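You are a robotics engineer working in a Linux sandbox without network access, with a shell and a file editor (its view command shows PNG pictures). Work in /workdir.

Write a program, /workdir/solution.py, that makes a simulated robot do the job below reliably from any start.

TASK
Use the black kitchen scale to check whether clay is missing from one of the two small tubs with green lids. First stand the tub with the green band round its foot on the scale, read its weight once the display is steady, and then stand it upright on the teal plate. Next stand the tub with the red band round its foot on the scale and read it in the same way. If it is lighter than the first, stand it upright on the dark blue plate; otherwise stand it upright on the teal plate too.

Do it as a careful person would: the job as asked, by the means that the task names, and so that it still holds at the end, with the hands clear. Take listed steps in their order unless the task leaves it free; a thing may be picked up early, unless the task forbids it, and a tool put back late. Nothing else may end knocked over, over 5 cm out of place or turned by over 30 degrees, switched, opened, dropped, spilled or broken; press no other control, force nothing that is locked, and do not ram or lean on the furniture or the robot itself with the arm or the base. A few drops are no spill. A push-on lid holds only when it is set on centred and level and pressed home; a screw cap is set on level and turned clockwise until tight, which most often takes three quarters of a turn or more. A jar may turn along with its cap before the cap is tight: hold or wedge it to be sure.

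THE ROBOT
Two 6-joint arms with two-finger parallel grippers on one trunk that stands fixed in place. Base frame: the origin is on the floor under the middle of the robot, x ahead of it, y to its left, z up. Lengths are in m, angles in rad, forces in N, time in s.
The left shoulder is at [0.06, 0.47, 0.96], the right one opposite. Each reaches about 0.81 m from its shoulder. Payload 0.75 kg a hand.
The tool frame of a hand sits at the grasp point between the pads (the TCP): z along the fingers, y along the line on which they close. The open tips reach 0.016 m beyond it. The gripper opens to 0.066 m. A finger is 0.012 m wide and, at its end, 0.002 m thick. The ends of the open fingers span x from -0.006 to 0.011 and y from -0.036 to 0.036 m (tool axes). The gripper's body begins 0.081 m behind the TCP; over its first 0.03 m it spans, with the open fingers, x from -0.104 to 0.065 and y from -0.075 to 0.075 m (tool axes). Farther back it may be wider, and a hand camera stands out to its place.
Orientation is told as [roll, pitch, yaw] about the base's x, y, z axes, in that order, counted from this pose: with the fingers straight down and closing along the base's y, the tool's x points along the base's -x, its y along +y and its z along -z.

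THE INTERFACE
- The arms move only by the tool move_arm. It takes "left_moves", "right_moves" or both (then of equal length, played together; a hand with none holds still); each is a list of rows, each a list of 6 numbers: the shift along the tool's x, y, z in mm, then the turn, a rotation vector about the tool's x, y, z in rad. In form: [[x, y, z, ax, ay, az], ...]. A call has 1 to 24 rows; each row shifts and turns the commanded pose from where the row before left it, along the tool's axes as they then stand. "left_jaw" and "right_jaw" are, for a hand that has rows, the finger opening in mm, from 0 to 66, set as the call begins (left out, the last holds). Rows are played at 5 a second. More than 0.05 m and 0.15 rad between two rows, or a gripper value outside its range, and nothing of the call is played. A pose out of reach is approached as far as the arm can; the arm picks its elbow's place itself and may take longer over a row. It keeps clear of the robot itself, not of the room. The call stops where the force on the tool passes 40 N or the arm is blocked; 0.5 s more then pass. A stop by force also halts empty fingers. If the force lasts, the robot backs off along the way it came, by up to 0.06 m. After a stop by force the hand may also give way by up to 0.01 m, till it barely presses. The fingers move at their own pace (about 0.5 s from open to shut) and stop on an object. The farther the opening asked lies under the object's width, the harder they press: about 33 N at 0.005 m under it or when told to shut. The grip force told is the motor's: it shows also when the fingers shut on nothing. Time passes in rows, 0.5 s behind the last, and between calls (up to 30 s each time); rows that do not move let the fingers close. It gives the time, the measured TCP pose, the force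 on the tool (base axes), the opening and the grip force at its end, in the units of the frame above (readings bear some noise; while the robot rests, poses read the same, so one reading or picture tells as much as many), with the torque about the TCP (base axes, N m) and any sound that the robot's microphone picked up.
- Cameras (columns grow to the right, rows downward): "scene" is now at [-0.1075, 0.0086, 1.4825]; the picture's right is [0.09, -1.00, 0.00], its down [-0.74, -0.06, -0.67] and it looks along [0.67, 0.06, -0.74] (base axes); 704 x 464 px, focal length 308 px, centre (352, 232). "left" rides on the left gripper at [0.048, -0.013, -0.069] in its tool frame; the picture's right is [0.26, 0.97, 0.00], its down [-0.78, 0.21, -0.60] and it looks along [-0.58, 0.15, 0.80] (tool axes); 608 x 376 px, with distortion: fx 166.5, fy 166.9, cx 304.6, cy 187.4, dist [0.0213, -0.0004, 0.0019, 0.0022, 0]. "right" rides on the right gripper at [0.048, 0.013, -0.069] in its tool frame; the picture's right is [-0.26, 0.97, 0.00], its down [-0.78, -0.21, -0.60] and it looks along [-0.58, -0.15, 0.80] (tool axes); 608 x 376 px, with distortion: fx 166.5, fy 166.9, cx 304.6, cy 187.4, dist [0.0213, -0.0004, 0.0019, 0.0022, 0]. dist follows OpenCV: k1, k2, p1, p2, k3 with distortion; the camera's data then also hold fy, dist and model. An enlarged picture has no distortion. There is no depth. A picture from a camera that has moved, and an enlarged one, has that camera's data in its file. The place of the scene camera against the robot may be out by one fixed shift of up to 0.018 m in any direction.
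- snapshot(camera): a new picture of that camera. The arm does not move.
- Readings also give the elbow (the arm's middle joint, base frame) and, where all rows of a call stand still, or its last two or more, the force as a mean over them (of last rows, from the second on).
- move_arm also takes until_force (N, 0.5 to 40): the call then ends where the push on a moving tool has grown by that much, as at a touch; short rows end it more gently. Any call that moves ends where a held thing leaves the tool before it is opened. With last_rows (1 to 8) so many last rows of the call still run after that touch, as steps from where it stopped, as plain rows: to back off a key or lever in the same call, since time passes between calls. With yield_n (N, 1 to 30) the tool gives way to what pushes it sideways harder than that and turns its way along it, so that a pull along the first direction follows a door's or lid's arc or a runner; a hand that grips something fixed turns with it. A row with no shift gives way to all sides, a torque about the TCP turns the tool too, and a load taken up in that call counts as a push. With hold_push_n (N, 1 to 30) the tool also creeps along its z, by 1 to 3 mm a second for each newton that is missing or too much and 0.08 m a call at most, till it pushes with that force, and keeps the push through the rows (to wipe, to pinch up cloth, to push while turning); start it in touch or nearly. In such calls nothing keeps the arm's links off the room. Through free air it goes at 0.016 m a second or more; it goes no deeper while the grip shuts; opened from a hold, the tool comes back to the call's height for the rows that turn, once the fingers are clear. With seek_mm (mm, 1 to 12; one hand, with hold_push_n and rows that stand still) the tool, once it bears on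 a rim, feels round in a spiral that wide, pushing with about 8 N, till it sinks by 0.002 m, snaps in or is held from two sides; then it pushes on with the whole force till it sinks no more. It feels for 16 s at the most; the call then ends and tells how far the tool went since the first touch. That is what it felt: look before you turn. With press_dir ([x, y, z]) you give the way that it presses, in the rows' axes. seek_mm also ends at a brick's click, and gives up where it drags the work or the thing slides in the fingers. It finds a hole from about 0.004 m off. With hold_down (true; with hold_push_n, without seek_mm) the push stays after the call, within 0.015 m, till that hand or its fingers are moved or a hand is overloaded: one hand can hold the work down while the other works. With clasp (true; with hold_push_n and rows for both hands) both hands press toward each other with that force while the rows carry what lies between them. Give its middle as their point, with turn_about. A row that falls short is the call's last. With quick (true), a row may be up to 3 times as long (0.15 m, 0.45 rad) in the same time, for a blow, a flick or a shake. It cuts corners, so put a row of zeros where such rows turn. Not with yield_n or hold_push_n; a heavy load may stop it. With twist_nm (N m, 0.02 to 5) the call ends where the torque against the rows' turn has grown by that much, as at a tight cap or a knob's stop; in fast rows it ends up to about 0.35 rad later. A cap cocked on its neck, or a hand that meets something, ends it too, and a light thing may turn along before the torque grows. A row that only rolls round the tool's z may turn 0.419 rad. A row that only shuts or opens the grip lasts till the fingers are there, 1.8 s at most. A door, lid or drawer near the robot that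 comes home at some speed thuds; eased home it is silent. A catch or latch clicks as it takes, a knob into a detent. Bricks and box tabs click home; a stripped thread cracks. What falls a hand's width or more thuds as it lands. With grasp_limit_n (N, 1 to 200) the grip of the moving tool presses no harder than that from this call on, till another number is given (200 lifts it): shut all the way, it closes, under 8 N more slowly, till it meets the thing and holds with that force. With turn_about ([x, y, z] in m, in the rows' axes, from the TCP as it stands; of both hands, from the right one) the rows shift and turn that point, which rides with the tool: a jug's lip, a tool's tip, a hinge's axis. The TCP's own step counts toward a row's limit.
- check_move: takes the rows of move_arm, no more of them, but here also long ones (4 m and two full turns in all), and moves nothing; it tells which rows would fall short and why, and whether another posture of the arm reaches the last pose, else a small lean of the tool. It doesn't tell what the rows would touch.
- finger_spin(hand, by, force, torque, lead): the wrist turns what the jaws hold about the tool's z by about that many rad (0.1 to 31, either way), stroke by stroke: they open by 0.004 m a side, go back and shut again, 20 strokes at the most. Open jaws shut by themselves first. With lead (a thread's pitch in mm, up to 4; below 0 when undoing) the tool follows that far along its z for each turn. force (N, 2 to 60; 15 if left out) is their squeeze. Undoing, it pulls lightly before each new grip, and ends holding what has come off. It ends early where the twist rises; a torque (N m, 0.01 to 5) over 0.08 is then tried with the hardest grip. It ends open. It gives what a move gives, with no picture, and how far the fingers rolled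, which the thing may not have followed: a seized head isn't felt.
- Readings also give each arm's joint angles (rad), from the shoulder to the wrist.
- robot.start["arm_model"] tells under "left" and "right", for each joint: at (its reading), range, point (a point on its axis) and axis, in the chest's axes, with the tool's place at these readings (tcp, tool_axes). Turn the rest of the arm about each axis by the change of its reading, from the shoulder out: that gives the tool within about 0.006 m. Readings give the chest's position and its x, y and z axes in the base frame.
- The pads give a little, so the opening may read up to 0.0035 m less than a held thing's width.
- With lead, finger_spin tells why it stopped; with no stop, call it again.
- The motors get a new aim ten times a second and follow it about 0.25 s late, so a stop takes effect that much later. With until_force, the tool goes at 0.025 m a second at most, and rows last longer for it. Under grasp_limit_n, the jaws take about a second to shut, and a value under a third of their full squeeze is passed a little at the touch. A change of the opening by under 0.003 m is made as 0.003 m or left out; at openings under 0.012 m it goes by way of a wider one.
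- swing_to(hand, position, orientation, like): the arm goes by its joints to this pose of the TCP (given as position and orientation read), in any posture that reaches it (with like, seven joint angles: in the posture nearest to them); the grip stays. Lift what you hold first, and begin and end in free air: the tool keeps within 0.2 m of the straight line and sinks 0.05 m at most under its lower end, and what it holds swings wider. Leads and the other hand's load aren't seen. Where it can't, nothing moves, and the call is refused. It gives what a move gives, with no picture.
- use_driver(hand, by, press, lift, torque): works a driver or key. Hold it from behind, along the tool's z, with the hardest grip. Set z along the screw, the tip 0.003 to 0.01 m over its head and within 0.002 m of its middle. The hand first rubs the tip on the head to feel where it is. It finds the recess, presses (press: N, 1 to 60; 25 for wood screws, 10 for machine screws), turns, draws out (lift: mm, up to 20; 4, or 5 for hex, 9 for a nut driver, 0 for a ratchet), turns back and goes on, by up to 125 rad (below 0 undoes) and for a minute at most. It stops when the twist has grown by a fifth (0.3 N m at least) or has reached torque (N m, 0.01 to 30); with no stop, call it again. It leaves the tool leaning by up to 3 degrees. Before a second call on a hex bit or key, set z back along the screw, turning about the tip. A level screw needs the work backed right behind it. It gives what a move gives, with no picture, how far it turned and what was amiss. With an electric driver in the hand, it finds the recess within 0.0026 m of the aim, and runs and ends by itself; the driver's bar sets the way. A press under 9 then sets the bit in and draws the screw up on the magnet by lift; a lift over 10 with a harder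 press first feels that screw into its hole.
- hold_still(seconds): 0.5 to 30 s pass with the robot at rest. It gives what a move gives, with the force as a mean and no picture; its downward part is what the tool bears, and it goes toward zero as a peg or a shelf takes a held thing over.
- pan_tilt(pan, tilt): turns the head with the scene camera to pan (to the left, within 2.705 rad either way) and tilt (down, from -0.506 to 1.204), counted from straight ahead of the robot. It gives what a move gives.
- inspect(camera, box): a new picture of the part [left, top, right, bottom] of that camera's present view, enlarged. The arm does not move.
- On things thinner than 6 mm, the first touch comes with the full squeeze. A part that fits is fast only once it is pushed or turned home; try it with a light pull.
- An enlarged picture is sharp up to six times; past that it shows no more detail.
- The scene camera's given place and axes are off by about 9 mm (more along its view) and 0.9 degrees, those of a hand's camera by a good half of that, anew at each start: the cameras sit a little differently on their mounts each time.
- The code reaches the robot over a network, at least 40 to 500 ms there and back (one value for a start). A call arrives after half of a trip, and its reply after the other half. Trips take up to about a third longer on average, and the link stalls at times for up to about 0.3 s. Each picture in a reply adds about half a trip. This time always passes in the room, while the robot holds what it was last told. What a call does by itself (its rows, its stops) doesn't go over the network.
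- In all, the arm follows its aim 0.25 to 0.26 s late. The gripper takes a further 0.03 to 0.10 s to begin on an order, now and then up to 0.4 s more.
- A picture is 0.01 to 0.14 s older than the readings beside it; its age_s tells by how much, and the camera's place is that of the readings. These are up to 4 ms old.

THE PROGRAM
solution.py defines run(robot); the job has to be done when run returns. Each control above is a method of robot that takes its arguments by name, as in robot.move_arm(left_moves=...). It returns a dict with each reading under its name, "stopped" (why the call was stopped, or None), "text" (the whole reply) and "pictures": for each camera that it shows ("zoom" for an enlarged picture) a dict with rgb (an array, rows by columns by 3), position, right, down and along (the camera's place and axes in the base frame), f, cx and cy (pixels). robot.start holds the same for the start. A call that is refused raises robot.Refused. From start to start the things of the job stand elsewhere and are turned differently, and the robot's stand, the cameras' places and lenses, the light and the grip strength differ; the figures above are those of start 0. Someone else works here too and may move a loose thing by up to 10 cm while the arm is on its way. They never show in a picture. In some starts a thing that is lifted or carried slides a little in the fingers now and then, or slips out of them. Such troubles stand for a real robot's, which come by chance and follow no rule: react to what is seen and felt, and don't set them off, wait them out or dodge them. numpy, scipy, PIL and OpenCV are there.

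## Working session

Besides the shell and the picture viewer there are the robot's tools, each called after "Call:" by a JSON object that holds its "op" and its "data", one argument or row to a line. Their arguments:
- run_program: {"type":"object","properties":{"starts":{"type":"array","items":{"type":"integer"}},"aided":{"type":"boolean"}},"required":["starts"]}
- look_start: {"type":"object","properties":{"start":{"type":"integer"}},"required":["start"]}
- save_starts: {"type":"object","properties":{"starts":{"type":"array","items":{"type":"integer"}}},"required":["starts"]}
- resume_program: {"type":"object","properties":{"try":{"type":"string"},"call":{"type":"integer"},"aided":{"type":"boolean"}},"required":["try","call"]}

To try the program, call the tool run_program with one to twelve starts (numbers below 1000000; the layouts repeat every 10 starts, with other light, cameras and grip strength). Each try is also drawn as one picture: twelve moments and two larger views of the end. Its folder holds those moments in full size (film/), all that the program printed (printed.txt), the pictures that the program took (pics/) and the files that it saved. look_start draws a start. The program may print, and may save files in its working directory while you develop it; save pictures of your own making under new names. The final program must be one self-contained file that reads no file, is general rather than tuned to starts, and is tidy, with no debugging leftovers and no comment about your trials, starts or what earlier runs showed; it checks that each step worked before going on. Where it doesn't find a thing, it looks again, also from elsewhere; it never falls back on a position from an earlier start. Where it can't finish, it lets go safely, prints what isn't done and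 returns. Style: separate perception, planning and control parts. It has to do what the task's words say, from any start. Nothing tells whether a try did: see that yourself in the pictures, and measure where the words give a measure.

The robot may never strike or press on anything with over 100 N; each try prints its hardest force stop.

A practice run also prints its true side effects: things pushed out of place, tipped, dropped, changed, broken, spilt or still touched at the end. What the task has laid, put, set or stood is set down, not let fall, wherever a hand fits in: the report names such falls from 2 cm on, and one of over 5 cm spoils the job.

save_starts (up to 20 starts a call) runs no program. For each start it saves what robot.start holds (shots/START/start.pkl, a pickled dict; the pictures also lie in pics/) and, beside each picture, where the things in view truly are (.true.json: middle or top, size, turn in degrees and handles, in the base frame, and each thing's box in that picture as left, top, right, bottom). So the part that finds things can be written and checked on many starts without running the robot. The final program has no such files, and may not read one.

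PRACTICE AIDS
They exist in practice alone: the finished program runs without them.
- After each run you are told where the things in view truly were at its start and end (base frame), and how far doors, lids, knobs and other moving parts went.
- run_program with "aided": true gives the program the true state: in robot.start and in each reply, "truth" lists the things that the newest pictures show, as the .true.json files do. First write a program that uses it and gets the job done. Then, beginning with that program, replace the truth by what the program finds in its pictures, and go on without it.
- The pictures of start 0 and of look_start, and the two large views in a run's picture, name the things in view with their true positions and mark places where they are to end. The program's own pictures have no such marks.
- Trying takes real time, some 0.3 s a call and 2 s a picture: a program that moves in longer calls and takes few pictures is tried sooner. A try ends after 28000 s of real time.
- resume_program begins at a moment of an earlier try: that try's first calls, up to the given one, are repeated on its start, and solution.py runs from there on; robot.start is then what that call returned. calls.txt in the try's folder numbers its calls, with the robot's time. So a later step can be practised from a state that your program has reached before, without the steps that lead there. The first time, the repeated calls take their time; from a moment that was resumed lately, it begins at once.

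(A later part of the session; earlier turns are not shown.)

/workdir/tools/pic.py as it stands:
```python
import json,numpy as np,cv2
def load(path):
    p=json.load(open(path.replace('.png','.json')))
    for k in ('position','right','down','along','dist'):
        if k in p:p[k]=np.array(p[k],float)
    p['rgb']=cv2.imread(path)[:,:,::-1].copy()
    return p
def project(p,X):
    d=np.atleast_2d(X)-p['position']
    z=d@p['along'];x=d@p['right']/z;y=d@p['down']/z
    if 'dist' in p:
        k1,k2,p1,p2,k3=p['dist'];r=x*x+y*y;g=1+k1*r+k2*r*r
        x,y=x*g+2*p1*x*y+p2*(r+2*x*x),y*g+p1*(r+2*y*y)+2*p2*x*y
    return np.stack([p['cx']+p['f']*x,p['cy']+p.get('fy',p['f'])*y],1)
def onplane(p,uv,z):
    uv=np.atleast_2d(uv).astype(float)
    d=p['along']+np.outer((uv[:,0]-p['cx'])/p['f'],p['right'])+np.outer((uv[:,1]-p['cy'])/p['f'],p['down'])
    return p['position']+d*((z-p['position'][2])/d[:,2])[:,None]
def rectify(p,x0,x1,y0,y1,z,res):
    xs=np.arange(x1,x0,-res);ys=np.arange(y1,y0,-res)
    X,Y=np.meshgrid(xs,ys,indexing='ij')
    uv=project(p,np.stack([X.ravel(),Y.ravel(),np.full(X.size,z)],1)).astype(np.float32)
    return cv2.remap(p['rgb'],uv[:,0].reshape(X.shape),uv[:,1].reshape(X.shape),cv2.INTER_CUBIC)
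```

View /tmp/a.png

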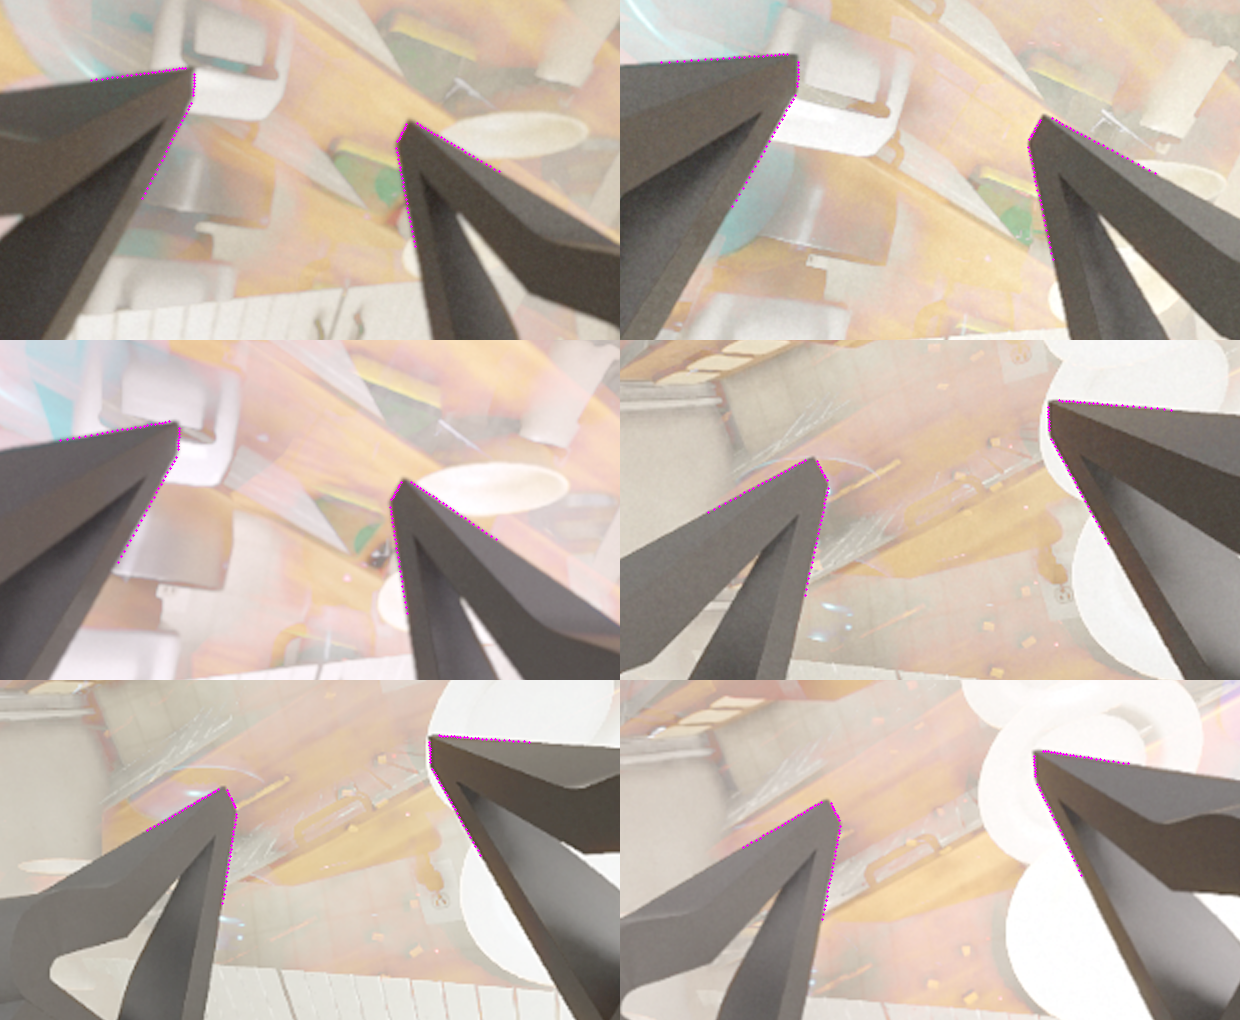

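```bash
mkdir -p /workdir/src; cd /workdir; cat > src/p1_perception.py <<'EOF'
"""Weigh two tubs of clay on a kitchen scale and stand them on the plates that their weights call for.

Perception fits the outlines of the known things to pictures, planning picks an arm and its
poses, and control moves the arms and checks every step.  Lengths are in m, angles in rad.
"""
from collections import namedtuple

import cv2
import numpy as np
from scipy.ndimage import map_coordinates
from scipy.optimize import least_squares
from scipy.spatial.transform import Rotation

UP = np.array([0.0, 0.0, 1.0])


def turn(vector):
    """The matrix of a rotation vector."""
    return Rotation.from_rotvec(vector).as_matrix()


def unit(vector):
    return vector / np.linalg.norm(vector)


def heading(yaw):
    return np.array([np.cos(yaw), np.sin(yaw), 0.0])


def level_distance(a, b):
    return float(np.hypot(a[0] - b[0], a[1] - b[1]))


def arc(radius, height, start=0.0, end=2 * np.pi, count=49):
    angles = np.linspace(start, end, count)
    return np.column_stack([radius * np.cos(angles), radius * np.sin(angles), np.full(count, height)])


def grid(centre, reach, step):
    """Points that fill a box; reach is its half size along x, y and z."""
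    axes = [c + step * np.arange(-round(r / step), round(r / step) + 1) for c, r in zip(centre, reach)]
    return np.stack(np.meshgrid(*axes), -1).reshape(-1, 3)


# ======================================================================================
# Perception
# ======================================================================================

# The things' shapes, each from the middle of its foot.
LID_RADIUS, LID_HEIGHT = 0.032, 0.056
LID_RINGS = ((0.0320, 0.0510), (0.0320, 0.0590), (0.0305, 0.0610))  # radius, height
BAND_RINGS = ((0.0265, 0.0040), (0.0268, 0.0140))
PLATE_RADIUS, PLATE_RIM, PLATE_FLOOR = 0.09, 0.021, 0.008
SCALE_HALF, SCALE_CORNER, SCALE_TOP = np.array([0.085, 0.11]), 0.016, 0.018
PAN_MIDDLE = np.array([0.0, 0.018, SCALE_TOP])  # the scale's x runs along the display's text
DISPLAY_MIDDLE, DISPLAY_HALF = np.array([0.0, -0.086, SCALE_TOP]), np.array([0.0307, 0.0124])
FINGER_OUTLINE = np.array([[14.7, 47.2, -14], [8.05, 35.5, 16], [8.0, 33.5, 16], [-1.9, 33.5, 16],
                           [-13.2, 36.4, -18]]) / 1000  # of an open finger, in tool axes

# Ranges of hue (degrees), saturation and value.
COLOURS = {
    "green": ((68, 150), (0.16, 1), (0.10, 1)),
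    "red": ((-25, 19), (0.45, 1), (0.15, 1)),
    "teal": ((155, 197), (0.25, 1), (0.15, 1)),
    "blue": ((200, 245), (0.28, 1), (0.15, 1)),
    "wood": ((18, 55), (0.28, 1), (0.25, 1)),
    "pale": ((0, 360), (0, 0.28), (0.45, 1)),
    "black": ((0, 360), (0, 0.45), (0, 0.42)),
}
# For each colour, a measure that falls at the edge of a thing of that colour.
EDGE_MEASURES = {
    "green": lambda r, g, b: g - np.maximum(r, b),
    "red": lambda r, g, b: r - g,
    "teal": lambda r, g, b: np.minimum(g, b) - r,
    "blue": lambda r, g, b: b - r,
    "pale": lambda r, g, b: g,
    "black": lambda r, g, b: b - r,
    "finger": lambda r, g, b: -np.maximum(r, np.maximum(g, b)),
}


class Pose(namedtuple("Pose", "position axes")):
    """A place and the matrix whose columns are the axes there."""

    def to_outer(self, points):
        return self.position + points @ self.axes.T

    def to_inner(self, points):
        return (points - self.position) @ self.axes

    def carry(self, inner):
        """The outer pose of a pose that is given in this one's axes."""
        return Pose(self.to_outer(inner.position), self.axes @ inner.axes)

    def inverse(self):
        return Pose(-self.position @ self.axes, self.axes.T)

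    def nudged(self, change):
        return Pose(self.position + change[:3], turn(change[3:]) @ self.axes)


def camera_pose(picture):
    return Pose(np.array(picture["position"], float),
                np.column_stack([picture["right"], picture["down"], picture["along"]]).astype(float))


class View:
    """A picture with its camera.  hidden marks the pixels that the robot's own fingers cover."""

    def __init__(self, picture, camera=None, hidden=None):
        self.camera = camera or camera_pose(picture)
        self.focal = np.array([picture["f"], picture.get("fy") or picture["f"]], float)
        self.centre = np.array([picture["cx"], picture["cy"]], float) - 0.5
        self.distortion = np.zeros(5) if picture.get("dist") is None else np.array(picture["dist"], float)
        self.rgb = cv2.GaussianBlur(np.asarray(picture["rgb"], np.float32)[..., :3] / 255, (0, 0), 0.7)
        self.size = np.array(self.rgb.shape[1::-1])
        self.hidden = np.zeros(self.rgb.shape[:2], np.float32) if hidden is None else hidden
        self.hsv = cv2.cvtColor(self.rgb, cv2.COLOR_RGB2HSV)
        self.masks = {}

    def project(self, points):
        local = self.camera.to_inner(points)
        depth = np.maximum(local[..., 2], 1e-3)
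        x, y = np.clip(local[..., 0] / depth, -4, 4), np.clip(local[..., 1] / depth, -4, 4)
        k1, k2, p1, p2, k3 = self.distortion[:5]
        rr = x * x + y * y
        gain = 1 + rr * (k1 + rr * (k2 + rr * k3))
        bent = np.stack([x * gain + 2 * p1 * x * y + p2 * (rr + 2 * x * x),
                         y * gain + 2 * p2 * x * y + p1 * (rr + 2 * y * y)], -1)
        return self.centre + self.focal * bent

    def mask(self, colour):
        if colour not in self.masks:
            (hue_low, hue_high), saturations, values = COLOURS[colour]
            hue, saturation, value = np.moveaxis(self.hsv, 2, 0)
            inside = (((hue - hue_low) % 360 <= hue_high - hue_low) & (saturation >= saturations[0])
                      & (saturation <= saturations[1]) & (value >= values[0]) & (value <= values[1]))
            self.masks[colour] = inside.astype(np.float32)
        return self.masks[colour]

    def measure(self, colour):
        return EDGE_MEASURES[colour](*np.moveaxis(self.rgb, 2, 0))

    def shows(self, colour, points):
        """How much of that colour there is at each point, from 0 to 1."""
        return sample(self.mask(colour), self.project(points))


def sample(image, pixels, outside=0.0):
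    return map_coordinates(image, [pixels[..., 1], pixels[..., 0]], order=1, cval=outside)


def best_match(view, places, yaws, probes):
    """The upright pose at which the probes (colour, weight, points) score highest, and that score."""
    cos, sin = np.cos(yaws)[:, None], np.sin(yaws)[:, None]
    scores = np.zeros(len(places))
    for colour, weight, points in probes:
        x, y, z = points.T
        turned = np.stack([cos * x - sin * y, sin * x + cos * y, np.zeros_like(cos) + z], -1)
        scores += weight * view.shows(colour, places[:, None] + turned).mean(1)
    if not len(scores):
        return None, 0.0
    best = np.argmax(scores)
    return Pose(places[best], turn(UP * yaws[best])), scores[best]


def spread_along(view, pose, line, count):
    """Points spread evenly along an outline as the view shows it, and the outward normals there."""
    pixels = view.project(pose.to_outer(line))
    steps = np.diff(pixels, axis=0)
    lengths = np.linalg.norm(steps, axis=1) + 1e-9
    ends = np.concatenate([[0], np.cumsum(lengths)])
    marks = (np.arange(count) + 0.5) / count * ends[-1]
    index = np.searchsorted(ends, marks) - 1
    points = line[index] + ((marks - ends[index]) / lengths[index])[:, None] * np.diff(line, axis=0)[index]
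    sense = np.sign(cv2.contourArea(pixels.astype(np.float32), oriented=True))
    return points, sense * (steps / lengths[:, None])[index][:, ::-1] * [1, -1]


def snap_to_edges(measure, pixels, normals, reach):
    """Where the measure falls most steeply along each normal, and by how much it falls there."""
    offsets = np.arange(-reach - 1.5, reach + 1.51, 0.5)
    profiles = sample(measure, pixels[:, None] + offsets[:, None] * normals[:, None], np.nan)
    falls = np.nan_to_num(profiles[:, :-4] - profiles[:, 4:])
    best = 1 + np.argmax(falls[:, 1:-1], axis=1)
    before, peak, after = (falls[np.arange(len(best)), best + shift] for shift in (-1, 0, 1))
    fraction = np.clip(0.5 * (before - after) / np.minimum(before - 2 * peak + after, -1e-9), -1, 1)
    return pixels + (offsets[best + 2] + 0.5 * fraction)[:, None] * normals, peak


def fit_outlines(view, outlines, start, leeway, reach):
    """Move a pose until the thing's outlines lie on the picture's edges.

    outlines(view, pose) lists (colour, line) pairs, leeway tells how far each of the pose's six
    numbers is likely to be out, and reach how many pixels off the edges may lie at first.
    Gives the pose and, for each outline, the share of it that has an edge under it.
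    """
    change = np.zeros(6)
    measures = {colour: view.measure(colour) for colour, _ in outlines(view, start)}
    for span in (reach, reach, max(reach / 2, 3), 3, 2):
        pose, found = start.nudged(change), []
        for colour, line in outlines(view, pose):
            points, normals = spread_along(view, pose, line, 60)
            edges, fall = snap_to_edges(measures[colour], view.project(pose.to_outer(points)), normals, span)
            weights = np.clip((fall - 0.012) / 0.025, 0, 1) * (1 - sample(view.hidden, edges, 1.0))
            found.append((points, normals, edges, weights))
        points, normals, edges, weights = map(np.concatenate, zip(*found))

        def misses(trial):
            return ((view.project(start.nudged(trial).to_outer(points)) - edges) * normals).sum(1)

        change = least_squares(lambda trial: np.concatenate([weights * misses(trial) / (0.25 * span), trial / leeway]),
                               change, loss="cauchy", x_scale=leeway, max_nfev=15).x
    on_edge = (weights > 0.5) & (np.abs(misses(change)) < 1.3)
    return start.nudged(change), on_edge.reshape(len(found), -1).mean(1)


def silhouette(view, pose, points):
    """The closed line through those points of a convex body that make its outline."""
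    hull = cv2.convexHull(view.project(pose.to_outer(points)).astype(np.float32), returnPoints=False).ravel()
    return points[np.append(hull, hull[0])]


def pixels_per_metre(view, point):
    return view.focal[0] / max(view.camera.to_inner(point)[2], 0.05)


def calibrate_hand_camera(pictures, mount):
    """The camera's true pose on the hand and the fingers' pixels, from pictures of the open fingers.

    The fingers stay dark in all the pictures while the background changes.  Gives None if they don't show.
    """
    view = View(dict(pictures[0], rgb=np.max([picture["rgb"] for picture in pictures], axis=0)), mount)
    lines = [FINGER_OUTLINE, FINGER_OUTLINE * [1, -1, 1]]
    hand = Pose(np.zeros(3), np.eye(3))
    points, normals = map(np.concatenate, zip(*(spread_along(view, hand, line, 30) for line in lines)))
    shifts = grid(np.zeros(3), (0.018, 0.012, 0.021), 0.0015)
    pixels, darkness = view.project(points + shifts[:, None]), view.measure("finger")
    contrast = sample(darkness, pixels - 3 * normals) - sample(darkness, pixels + 3 * normals)
    start = Pose(shifts[np.argmax(np.clip(contrast, -0.1, 0.15).mean(1))], np.eye(3))
    fingers, support = fit_outlines(view, lambda *_: [("finger", line) for line in lines], start,
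                                    np.array([0.01] * 3 + [0.015] * 3), 5)
    if support.min() < 0.7:
        return None
    hidden = np.zeros_like(view.hidden)
    for line in lines:
        longer = np.vstack([2 * line[0] - line[1], line[1:-1], 1.8 * line[-1] - 0.8 * line[-2]])
        cv2.fillPoly(hidden, [np.round(view.project(fingers.to_outer(longer))).astype(np.int32)], 1.0)
    return fingers.inverse().carry(mount), cv2.dilate(hidden, np.ones((5, 5), np.uint8))


def spot_tub(view, band, places):
    """The rough pose of the upright tub with that band, among the given places of its foot."""
    places = places[view.shows("green", places + UP * LID_HEIGHT) > 0.3]
    toward = view.camera.position - places
    lid = np.vstack([arc(LID_RADIUS, LID_HEIGHT, -1, 1, 5), [[0, y, 0.058] for y in (-0.024, 0, 0.024)]])
    body = arc(0.027, 0.027, -0.8, 0.8, 3)
    probes = [("green", 1, lid), (band, 1, arc(0.0267, 0.009, -1, 1, 5)), ("pale", 0.3, body), ("green", -0.7, body),
              ("green", -0.5, np.array([[0, -0.04, LID_HEIGHT], [0, 0.04, LID_HEIGHT], [-0.036, 0, 0.068]])),
              (band, -0.5, np.array([[0, -0.035, 0.009], [0, 0.035, 0.009], [0.028, 0, -0.004]]))]
    pose, score = best_match(view, places, np.arctan2(toward[:, 1], toward[:, 0]), probes)
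    return pose if score > 1.1 else None


def fit_tub(view, band, start, tilt_leeway):
    """The exact pose of a tub that is about at start, or None."""
    def outlines(view, pose):
        eye = pose.to_inner(view.camera.position)
        middle = np.arctan2(eye[1], eye[0])
        half = np.arccos(min(BAND_RINGS[1][0] / np.hypot(eye[0], eye[1]), 0.9))
        lower, upper = (arc(*ring, middle - half, middle + half, 15) for ring in BAND_RINGS)
        return [("green", silhouette(view, pose, np.vstack([arc(*ring) for ring in LID_RINGS]))),
                (band, np.vstack([lower, upper[::-1], lower[:1]]))]

    pose, support = fit_outlines(view, outlines, start, np.array([0.012] * 3 + [tilt_leeway] * 3),
                                 max(0.005 * pixels_per_metre(view, start.position), 3))
    has_band = view.shows(band, pose.to_outer(sum(outlines(view, pose)[1][1][[slice(0, 15), slice(29, 14, -1)][k]] for k in (0, 1)) / 2)).mean() > 0.3
    return (pose if has_band and support.min() > 0.3 and support.mean() > 0.45 else None), support


def spot_plate(view, colour, places):
    """The rough pose of the plate of that colour, among the given places of its foot."""
    rim = arc(0.08, PLATE_RIM, count=25)[1:]
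    places = places[view.shows(colour, places[:, None] + rim[::4]).sum(1) > 1.5]
    probes = [(colour, 0.7, rim), (colour, 0.3, arc(0.045, PLATE_FLOOR, count=9)[1:]),
              (colour, -1.5, arc(0.1, PLATE_RIM, count=25)[1:])]
    pose, score = best_match(view, places, np.zeros(len(places)), probes)
    return pose if score > 0.3 else None


def fit_plate(view, colour, start, height_leeway):
    leeway = np.array([0.02, 0.02, height_leeway, 0.005, 0.005, 0.005])
    pose, support = fit_outlines(view, lambda *_: [(colour, arc(PLATE_RADIUS, PLATE_RIM, count=73))], start, leeway,
                                 max(0.008 * pixels_per_metre(view, start.position), 3))
    return (pose if support[0] > 0.3 else None), support


def rectangle(middle, half):
    return middle + np.array([[-1, -1, 0], [1, -1, 0], [1, 1, 0], [-1, 1, 0], [-1, -1, 0]]) * np.append(half, 0)


def scale_border(margin, height):
    """Points along the scale's rounded border, that far outside it."""
    corners = rectangle(np.zeros(3), SCALE_HALF - SCALE_CORNER)[:4]
    return np.vstack([corner + arc(SCALE_CORNER + margin, height, (k + 2) * np.pi / 2, (k + 3) * np.pi / 2, 6)
                      for k, corner in enumerate(corners)])


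def spot_scale(view, places, yaws):
    """The rough pose of the scale, among the given places of its foot and the given turns."""
    def frame(margin):
        corners = rectangle(UP * SCALE_TOP / 2, SCALE_HALF + margin)
        return np.vstack([np.linspace(a, b, 7)[1:-1] for a, b in zip(corners[:-1], corners[1:])])

    places = places[view.shows("black", places[:, None] + arc(0.055, SCALE_TOP, count=7)[1:]).sum(1) > 4]
    places = places[view.shows("wood", places[:, None] + arc(0.055, SCALE_TOP, count=7)[1:]).sum(1) < 1]
    display = DISPLAY_MIDDLE + np.array([[x, 0, 0] for x in (-0.024, -0.012, 0, 0.012, 0.024)])
    probes = [("black", 1, frame(-0.012)), ("wood", -1, frame(-0.012)), ("wood", 1, frame(0.018)), ("pale", 0.5, display)]
    pose, score = best_match(view, np.repeat(places, len(yaws), axis=0), np.tile(yaws, len(places)), probes)
    return pose if score > 1.1 else None


def fit_scale(view, start):
    def outlines(view, pose):
        body = np.vstack([scale_border(-0.002, SCALE_TOP), scale_border(0, 0.014), scale_border(0, 0.004)])
        return [("black", silhouette(view, pose, body)), ("pale", rectangle(DISPLAY_MIDDLE, DISPLAY_HALF))]

    pose, support = fit_outlines(view, outlines, start, np.array([0.02, 0.02, 0.002, 0.005, 0.005, 0.2]),
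                                 max(0.008 * pixels_per_metre(view, start.position), 3))
    return (pose if support.max() > 0.3 else None), support
EOF
cat > /tmp/t1.py <<'EOF'
import sys,glob,json,time,pickle;sys.path[:0]=['tools','src']
from pic import load
from p1_perception import *
np.set_printoptions(precision=1,suppress=True,linewidth=200)
R0=np.diag([-1.,1,-1])
for s in [1,2,3,4,5,6,7,8,9,13,16,18]:
    T=json.load(open(f'shots/{s}/pics/000_scene.true.json'))['things']
    st=pickle.load(open(f'shots/{s}/start.pkl','rb'))
    out=[]
    t=time.time()
    for cam in ('left','right'):
        ps=[load(f) for f in sorted(glob.glob(f'runs/006_start{s}/pics/*_{cam}.png'))]
        tool=Pose(np.array(st[cam+'_position']),Rotation.from_euler('xyz',st[cam+'_orientation']).as_matrix()@R0)
        mount=tool.inverse().carry(camera_pose(ps[0]))
        r=calibrate_hand_camera([ps[0],ps[1],ps[4]],mount)
        out.append(None if r is None else (r[0].position-mount.position)*1000)
    print(s,out,round(time.time()-t,1))
    v=View(load(f'runs/006_start{s}/pics/015_scene.png'))
    zs=[View(load(f)) for f in sorted(glob.glob(f'runs/006_start{s}/pics/*_zoom.png'))]
    def zoomfor(p): return min(zs,key=lambda z:np.linalg.norm(z.project(p)-z.size/2)/z.focal[0])
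    def near(p,name): 
        c=[np.array(t['centre'][:2]+[0.9]) for t in T if t['name']==name];return min([(p-x)*1000 for x in c],key=np.linalg.norm)
    t=time.time();H=[]
    for col in ('teal','blue'):
        p=spot_plate(v,col,grid((0.47,0,0.9),(0.27,0.7,0),0.006))
        q,sup=fit_plate(zoomfor(p.position),col,p,0.03)
        print('   ',col,near(p.position,'side plate'),near(q.position,'side plate'),sup*100);H.append(q.position[2])
    h=np.mean(H);t1=time.time()
    for col in ('green','red'):
        p=spot_tub(v,col,grid((0.47,0,h),(0.27,0.7,0.004),0.004))
        if p is None: print('   none',col);continue
        q,sup=fit_tub(zoomfor(p.position),col,p,0.02)
        print('   ',col,near(p.position,'modelling clay tub'),q and near(q.position,'modelling clay tub'),sup*100)
    t2=time.time()
    p=spot_scale(v,grid((0.47,0,h),(0.27,0.7,0),0.01),np.arange(0,2*np.pi,np.pi/24))
    q,sup=fit_scale(v,p)
    print('    scale',near(p.position,'kitchen scale'),near(q.position,'kitchen scale'),np.degrees(np.arctan2(q.axes[1,0],q.axes[0,0])).round(1),sup*100,np.array([t1-t,t2-t1,time.time()-t2]))
EOF
python3 /tmp/t1.py
```

```text
1 [array([ 7.1,  0.2, -7.6]), array([-1.3, -1.6,  0.7])] 0.4
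    teal [-29. -19.   0.] [-18.7  -4.4  -8.3] [100.]
    blue [-38.  -4.   0.] [-20.   -7.7 -13.6] [100.]
    green [-10. -10. -11.] None [50.  28.3]
    red [-14.  -6. -11.] [ -5.3  -9.6 -24.2] [93.3 90. ]
    scale [-20.   0. -11.] [-17.6  -6.4  -7.9] -179.8 [100.   88.3] [0.1 0.1 0.1]
2 [array([-0.1,  1.9, -0.2]), array([-7.8,  2.6,  1.5])] 0.4
    teal [ 3. 11.  0.] [ 2.5 18.4 -1. ] [100.]
    blue [-2. 14.  0.] [ 6.  16.2 -6.6] [98.3]
    green [10.  24.  -7.8] [ 18.6  24.9 -15.5] [96.7 81.7]
    red [ 6.  18.   0.2] [ 20.4  14.  -18.7] [95. 95.]
    scale [10.  30.  -3.8] [ 5.7 17.   0.9] -179.3 [100.   81.7] [0.1 0.1 0.1]
3 [array([ 2.7, -2.4, -5.3]), array([ 5. ,  0.7, -1.2])] 0.3
    teal [ 9. -2.  0.] [14.2  9.2 -4.2] [100.]
    blue [-2.  8.  0.] [ 11.    5.8 -12.4] [100.]
    green [18.  12.  -4.3] [ 28.7  15.1 -19.4] [100.   83.3]
    red [ 18.    6.  -12.3] [ 26.6   4.3 -23. ] [96.7 88.3]
    scale [20.  10.  -8.3] [14.5  7.1 -5.1] -179.9 [100.  90.] [0.1 0.1 0.1]
4 [array([ 4.7, -3.2, -8. ]), array([-3.8, -0.7, -4.3])] 0.3Traceback (most recent call last):
  File "/tmp/t1.py", line 18, in <module>
    v=View(load(f'runs/006_start{s}/pics/015_scene.png'))
           ~~~~^^^^^^^^^^^^^^^^^^^^^^^^^^^^^^^^^^^^^^^^^
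  File "/workdir/tools/pic.py", line 3, in load
    p=json.load(open(path.replace('.png','.json')))
                ~~~~^^^^^^^^^^^^^^^^^^^^^^^^^^^^^^
FileNotFoundError: [Errno 2] No such file or directory: 'runs/006_start4/pics/015_scene.json'
```

```bash
cd /workdir; cat > /tmp/t2.py <<'EOF'
import sys,glob,json,time,pickle;sys.path[:0]=['tools','src']
from pic import load
import p1_perception as M
from p1_perception import *
np.set_printoptions(precision=2,suppress=True,linewidth=200)
# parameters in mm
names='pr pz lr0 lz0 lr1 lz1 lr2 lz2 br0 bz0 br1 bz1 dx dy dcy dcx'.split()
m0=np.array([90,21,31.5,51,31.5,59,30,61,26.3,4,26.6,14,30.7,12.4,-86,0.])
def lines(kind,m,view,pose):
    m=m/1000
    if kind in('teal','blue'): return [(kind,arc(m[0],m[1],count=73))]
    if kind=='scale': return [('pale',rectangle(np.array([m[15],m[14],0.018]),m[12:14]))]
    eye=pose.to_inner(view.camera.position);mid=np.arctan2(eye[1],eye[0]);half=np.arccos(0.0267/np.hypot(*eye[:2]))
    lo,up=arc(m[8],m[9],mid-half,mid+half,15),arc(m[10],m[11],mid-half,mid+half,15)
    return [('green',silhouette(view,pose,np.vstack([arc(m[i],m[i+1]) for i in (2,4,6)]))),(kind,np.vstack([lo,up[::-1],lo[:1]]))]
obs=[];S=[1,2,3,4,5,6,7,8,9,13,16,18];Q=np.zeros((len(S),6))
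for k,s in enumerate(S):
    T=json.load(open(f'shots/{s}/pics/000_scene.true.json'))['things']
    zs=[View(load(f)) for f in sorted(glob.glob(f'runs/006_start{s}/pics/*_zoom.png'))]
    v=View(load(sorted(glob.glob(f'runs/006_start{s}/pics/*_scene.png'))[-1]))
    tubs=sorted([t for t in T if t['name']=='modelling clay tub'],key=lambda t:-t['centre'][1])
    pl=sorted([t for t in T if t['name']=='side plate' and t['size'][0]<0.19],key=lambda t:-t['centre'][1])
    sc=[t for t in T if t['name']=='kitchen scale'][0]
    p=spot_plate(v,'blue',grid((0.47,0,0.9),(0.27,0.7,0),0.004));p2=spot_plate(v,'teal',grid((0.47,0,0.9),(0.27,0.7,0),0.004))
    Q[k,:2]=(p.position[:2]-pl[-1]['centre'][:2]+p2.position[:2]-pl[0]['centre'][:2])/2
    for kind,t in (('green',tubs[0]),('red',tubs[1]),('teal',pl[0]),('blue',pl[-1]),('scale',sc)):
        P=np.array(t['centre'][:2]+[0.9]);c=P+([0,0.086,0.018] if kind=='scale' else [0,0,0.02])
        z=min(zs,key=lambda z:np.linalg.norm(z.project(c)-z.size/2)/z.focal[0])
        obs.append(dict(k=k,kind=kind,P=P,A=turn(UP*np.pi) if kind=='scale' else np.eye(3),v=z))
C=np.array([0.43,0.03,0.9])
def pose(o,Q):
    q=Q[o['k']];R=turn(q[3:]);return Pose(C+q[:3]+R@(o['P']-C),R@o['A'])
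m=m0.copy()
def dist(view,pose_,line,e,n):
    px=view.project(pose_.to_outer(line));a=px[:-1];d=px[1:]-a
    t=np.clip(((e[:,None]-a)*d).sum(2)/((d*d).sum(1)+1e-12),0,1);c=a+t[...,None]*d
    i=np.argmin(((c-e[:,None])**2).sum(2),1);return ((c[np.arange(len(e)),i]-e)*n).sum(1)
from scipy.sparse import lil_matrix
for span in (16,10,6,4,3,2):
    for o in obs:
        o['E']=[];ps=pose(o,Q)
        for col,l in lines(o['kind'],m,o['v'],ps):
            p,n=spread_along(o['v'],ps,l,60);e,f=snap_to_edges(o['v'].measure(col),o['v'].project(ps.to_outer(p)),n,span)
            o['E'].append((e,n,np.clip((f-0.012)/0.025,0,1)))
    def res(x):
        mm=x[:16];QQ=x[16:].reshape(-1,6);r=[]
        for o in obs:
            ps=pose(o,QQ)
            for (col,l),(e,n,w) in zip(lines(o['kind'],mm,o['v'],ps),o['E']): r.append(w*dist(o['v'],ps,l,e,n)/(0.25*span))
        r.append((mm-m0)/(0.02 if span>6 else 0.5));return np.concatenate(r)
    n=len(res(np.r_[m,Q.ravel()]));sp=lil_matrix((n,16+Q.size));i=0
    for o in obs:
        c=60*len(o['E']);sp[i:i+c,16+6*o['k']:22+6*o['k']]=1;i+=c
    sp[:,:16]=1
    r=least_squares(res,np.r_[m,Q.ravel()],loss='cauchy',x_scale=np.r_[np.ones(16),np.full(Q.size,0.001)],diff_step=None,jac_sparsity=sp,max_nfev=12)
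    m=r.x[:16];Q=r.x[16:].reshape(-1,6);print(span,dict(zip(names,m.round(2).tolist())),r.cost)
print(np.c_[Q[:,:3]*1000,np.degrees(Q[:,3:])])
ims=[]
for o in obs[:5]+obs[25:26]:
    im=cv2.resize((o['v'].rgb*255).astype(np.uint8),None,fx=2,fy=2,interpolation=cv2.INTER_CUBIC);ps=pose(o,Q)
    for col,l in lines(o['kind'],m,o['v'],ps):
        p,_=spread_along(o['v'],ps,l,80)
        for u in o['v'].project(ps.to_outer(p)):cv2.circle(im,tuple(np.round((u+0.5)*2).astype(int).tolist()),1,(255,0,255),-1)
    c=np.round(o['v'].project(ps.to_outer(l).mean(0)+UP*0.02)*2).astype(int);x=int(np.clip(c[0]-250,0,900));y=int(np.clip(c[1]-250,0,428))
    ims.append(im[y:y+500,x:x+500])
cv2.imwrite('/tmp/a.png',np.vstack([np.hstack(ims[:3]),np.hstack(ims[3:])])[:,:,::-1])
EOF
time python3 /tmp/t2.py
```

```text
16 {'pr': 89.46, 'pz': 17.86, 'lr0': 30.1, 'lz0': 52.02, 'lr1': 31.56, 'lz1': 57.66, 'lr2': 30.28, 'lz2': 60.77, 'br0': 25.09, 'bz0': 7.0, 'br1': 23.63, 'bz1': 15.04, 'dx': 29.69, 'dy': 11.89, 'dcy': -86.66, 'dcx': -1.72} 1563.7713665720955
10 {'pr': 89.47, 'pz': 17.2, 'lr0': 30.65, 'lz0': 52.1, 'lr1': 30.97, 'lz1': 57.8, 'lr2': 29.98, 'lz2': 60.62, 'br0': 25.52, 'bz0': 7.43, 'br1': 24.38, 'bz1': 15.4, 'dx': 29.7, 'dy': 11.82, 'dcy': -87.09, 'dcx': -0.89} 1989.4512136851704
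6 {'pr': 89.52, 'pz': 17.14, 'lr0': 30.72, 'lz0': 52.02, 'lr1': 30.94, 'lz1': 57.94, 'lr2': 29.96, 'lz2': 60.53, 'br0': 25.33, 'bz0': 7.13, 'br1': 24.7, 'bz1': 15.8, 'dx': 29.67, 'dy': 11.85, 'dcy': -87.33, 'dcx': -0.57} 2177.914315964405
4 {'pr': 89.61, 'pz': 17.18, 'lr0': 30.73, 'lz0': 51.89, 'lr1': 30.94, 'lz1': 58.04, 'lr2': 30.07, 'lz2': 60.47, 'br0': 25.37, 'bz0': 6.85, 'br1': 25.09, 'bz1': 16.03, 'dx': 29.61, 'dy': 11.83, 'dcy': -87.26, 'dcx': -0.35} 2320.145056740137
3 {'pr': 89.66, 'pz': 17.26, 'lr0': 30.72, 'lz0': 51.83, 'lr1': 30.93, 'lz1': 58.12, 'lr2': 30.18, 'lz2': 60.38, 'br0': 25.33, 'bz0': 6.68, 'br1': 25.36, 'bz1': 16.27, 'dx': 29.53, 'dy': 11.81, 'dcy': -87.3, 'dcx': -0.16} 2457.323517210663
2 {'pr': 89.66, 'pz': 17.37, 'lr0': 30.72, 'lz0': 51.77, 'lr1': 30.94, 'lz1': 58.2, 'lr2': 30.29, 'lz2': 60.3, 'br0': 25.28, 'bz0': 6.59, 'br1': 25.47, 'bz1': 16.45, 'dx': 29.41, 'dy': 11.77, 'dcy': -87.27, 'dcx': 0.05} 2641.4530439090004
[[-25.8   -8.8   -0.84   0.14   0.03  -0.19]
 [  0.78  16.6    1.08   0.08  -0.02  -0.07]
 [  6.36   4.75   1.07   0.2    0.02  -0.22]
 [ -7.02   5.9   -0.36  -0.06   0.02   0.05]
 [-12.07 -28.28   0.19  -0.02   0.02   0.01]
 [ -3.14  15.18  -0.48  -0.11  -0.01   0.07]
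 [-19.79 -17.08  -0.43   0.04   0.03  -0.07]
 [ -6.89  23.68  -0.19  -0.11  -0.02   0.14]
 [ -3.45  -5.87   1.34  -0.08  -0.     0.07]
 [  6.47 -17.42   2.61  -0.06   0.01   0.07]
 [-14.14  -9.23   0.85   0.     0.02  -0.02]
 [ -1.12 -15.97   0.07   0.02   0.03  -0.04]]
real	0m43.428s
user	0m42.748s
sys	0m0.878s
```

View /tmp/a.png

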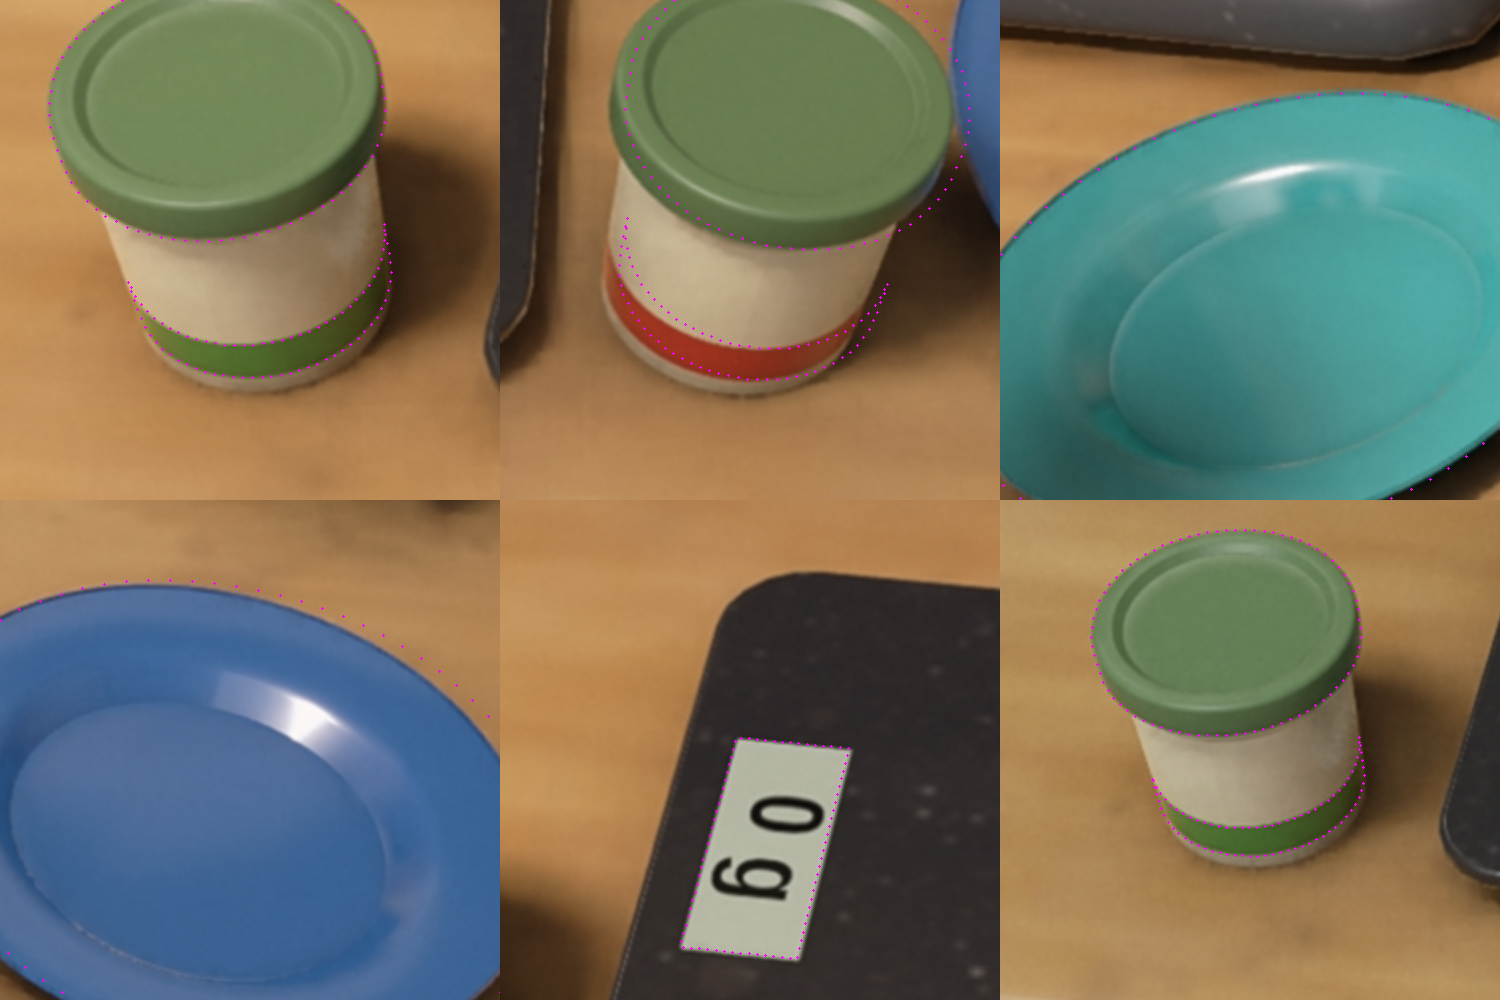

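```bash
cd /workdir; python3 - <<'EOF'
s=open('/tmp/t2.py').read()
a=s.index("    def res(x):");b=s.index("print(np.c_[Q")
s=s[:a]+'''    def ro(o,mm,QQ):
        ps=pose(o,QQ)
        return np.concatenate([w*dist(o['v'],ps,l,e,n)/(0.2*span) for (col,l),(e,n,w) in zip(lines(o['kind'],mm,o['v'],ps),o['E'])])
    for it in range(3):
        N=16+Q.size;H=np.zeros((N,N));g=np.zeros(N);cost=0
        for o in obs:
            r=ro(o,m,Q);J=np.zeros((len(r),N))
            for j in {'teal':range(2),'blue':range(2),'scale':range(12,16)}.get(o['kind'],range(2,12)):
                mm=m.copy();mm[j]+=0.02;J[:,j]=(ro(o,mm,Q)-r)/0.02
            for j in range(6):
                QQ=Q.copy();QQ[o['k'],j]+=2e-5;J[:,16+6*o['k']+j]=(ro(o,m,QQ)-r)/2e-5
            w=1/(1+r*r);H+=J.T@(J*w[:,None]);g+=J.T@(w*r);cost+=np.log1p(r*r).sum()
        sg=np.full(16,0.02 if span>10 else 1.0);sg[[1]]=0.02;sg[[3,5,7]]=np.minimum(sg[[3,5,7]],0.3)
        H[range(16),range(16)]+=1/sg**2;g[:16]+=(m-m0)/sg**2
        d=-np.linalg.solve(H,g);m=m+d[:16];Q=Q+d[16:].reshape(-1,6)
    print(span,dict(zip(names,m.round(2).tolist())),cost)
'''+s[b:]
s=s.replace("for span in (16,10,6,4,3,2)","for span in (20,16,10,10,6,4,3,2,2)")
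open('/tmp/t2.py','w').write(s)
EOF
time python3 /tmp/t2.py
```

```text
20 {'pr': 90.02, 'pz': 20.96, 'lr0': 31.47, 'lz0': 51.02, 'lr1': 31.5, 'lz1': 59.0, 'lr2': 30.01, 'lz2': 61.01, 'br0': 26.28, 'bz0': 4.01, 'br1': 26.6, 'bz1': 13.99, 'dx': 30.7, 'dy': 12.39, 'dcy': -86.02, 'dcx': -0.01} 3224.5272176581084
16 {'pr': 90.01, 'pz': 20.93, 'lr0': 31.48, 'lz0': 51.01, 'lr1': 31.48, 'lz1': 58.99, 'lr2': 29.98, 'lz2': 60.98, 'br0': 26.28, 'bz0': 4.04, 'br1': 26.59, 'bz1': 14.03, 'dx': 30.7, 'dy': 12.39, 'dcy': -86.01, 'dcx': -0.02} 2496.750839633676
10 {'pr': 89.91, 'pz': 20.98, 'lr0': 30.66, 'lz0': 53.94, 'lr1': 31.2, 'lz1': 59.13, 'lr2': 31.22, 'lz2': 62.02, 'br0': 25.55, 'bz0': 8.75, 'br1': 26.0, 'bz1': 19.13, 'dx': 30.15, 'dy': 12.15, 'dcy': -86.62, 'dcx': -2.74} 429.03880879837646
10 {'pr': 89.95, 'pz': 20.98, 'lr0': 30.62, 'lz0': 54.0, 'lr1': 31.18, 'lz1': 58.98, 'lr2': 31.16, 'lz2': 62.18, 'br0': 25.44, 'bz0': 8.7, 'br1': 25.74, 'bz1': 18.85, 'dx': 30.14, 'dy': 12.15, 'dcy': -86.64, 'dcx': -2.81} 289.404789816039
6 {'pr': 89.9, 'pz': 20.97, 'lr0': 30.93, 'lz0': 54.73, 'lr1': 31.14, 'lz1': 59.0, 'lr2': 31.12, 'lz2': 62.43, 'br0': 25.48, 'bz0': 8.92, 'br1': 25.8, 'bz1': 19.14, 'dx': 30.09, 'dy': 12.16, 'dcy': -86.67, 'dcx': -2.85} 434.6988214583341
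4 {'pr': 89.9, 'pz': 20.96, 'lr0': 31.04, 'lz0': 54.99, 'lr1': 31.08, 'lz1': 59.0, 'lr2': 31.1, 'lz2': 62.51, 'br0': 25.49, 'bz0': 9.0, 'br1': 25.83, 'bz1': 19.26, 'dx': 30.07, 'dy': 12.16, 'dcy': -86.68, 'dcx': -2.88} 746.4461283797397
3 {'pr': 89.92, 'pz': 20.96, 'lr0': 31.08, 'lz0': 55.07, 'lr1': 31.5, 'lz1': 59.0, 'lr2': 31.09, 'lz2': 62.55, 'br0': 25.49, 'bz0': 9.01, 'br1': 25.85, 'bz1': 19.29, 'dx': 30.07, 'dy': 12.16, 'dcy': -86.69, 'dcx': -2.89} 1096.629439110806
2 {'pr': 89.96, 'pz': 20.95, 'lr0': 31.11, 'lz0': 55.1, 'lr1': 31.16, 'lz1': 59.19, 'lr2': 31.07, 'lz2': 62.56, 'br0': 25.48, 'bz0': 9.0, 'br1': 25.87, 'bz1': 19.31, 'dx': 30.08, 'dy': 12.16, 'dcy': -86.7, 'dcx': -2.91} 1852.209183323293
2 {'pr': 89.98, 'pz': 20.95, 'lr0': 31.11, 'lz0': 55.09, 'lr1': 31.1, 'lz1': 59.03, 'lr2': 31.07, 'lz2': 62.56, 'br0': 25.48, 'bz0': 9.0, 'br1': 25.87, 'bz1': 19.3, 'dx': 30.08, 'dy': 12.16, 'dcy': -86.7, 'dcx': -2.92} 1844.7017146193457
[[-21.68  -6.55  -9.35   0.43   0.34  -0.11]
 [  2.89  17.06  -2.21   0.63  -1.02   0.34]
 [  9.84   6.88  -6.97   0.75  -0.41  -0.3 ]
 [  2.78   8.51 -12.22  -0.13   0.11   0.53]
 [  5.99 -23.22 -20.77  -1.6    0.41  -0.17]
 [  7.41  18.43 -11.06   0.05  -0.81   0.81]
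 [ -9.19 -13.3  -18.04  -0.28   0.89  -0.6 ]
 [ -2.22  24.1   -3.74  -0.2   -0.49   1.23]
 [  1.96  -4.19  -5.79  -0.02  -0.42   0.45]
 [  7.73 -12.4    4.6   -1.57  -1.28   0.41]
 [  6.15  -3.36 -22.16  -0.23   0.64   0.29]
 [ 13.62 -11.85 -17.55  -0.11  -0.31  -0.13]]
real	0m11.463s
user	0m11.172s
sys	0m0.544s
```

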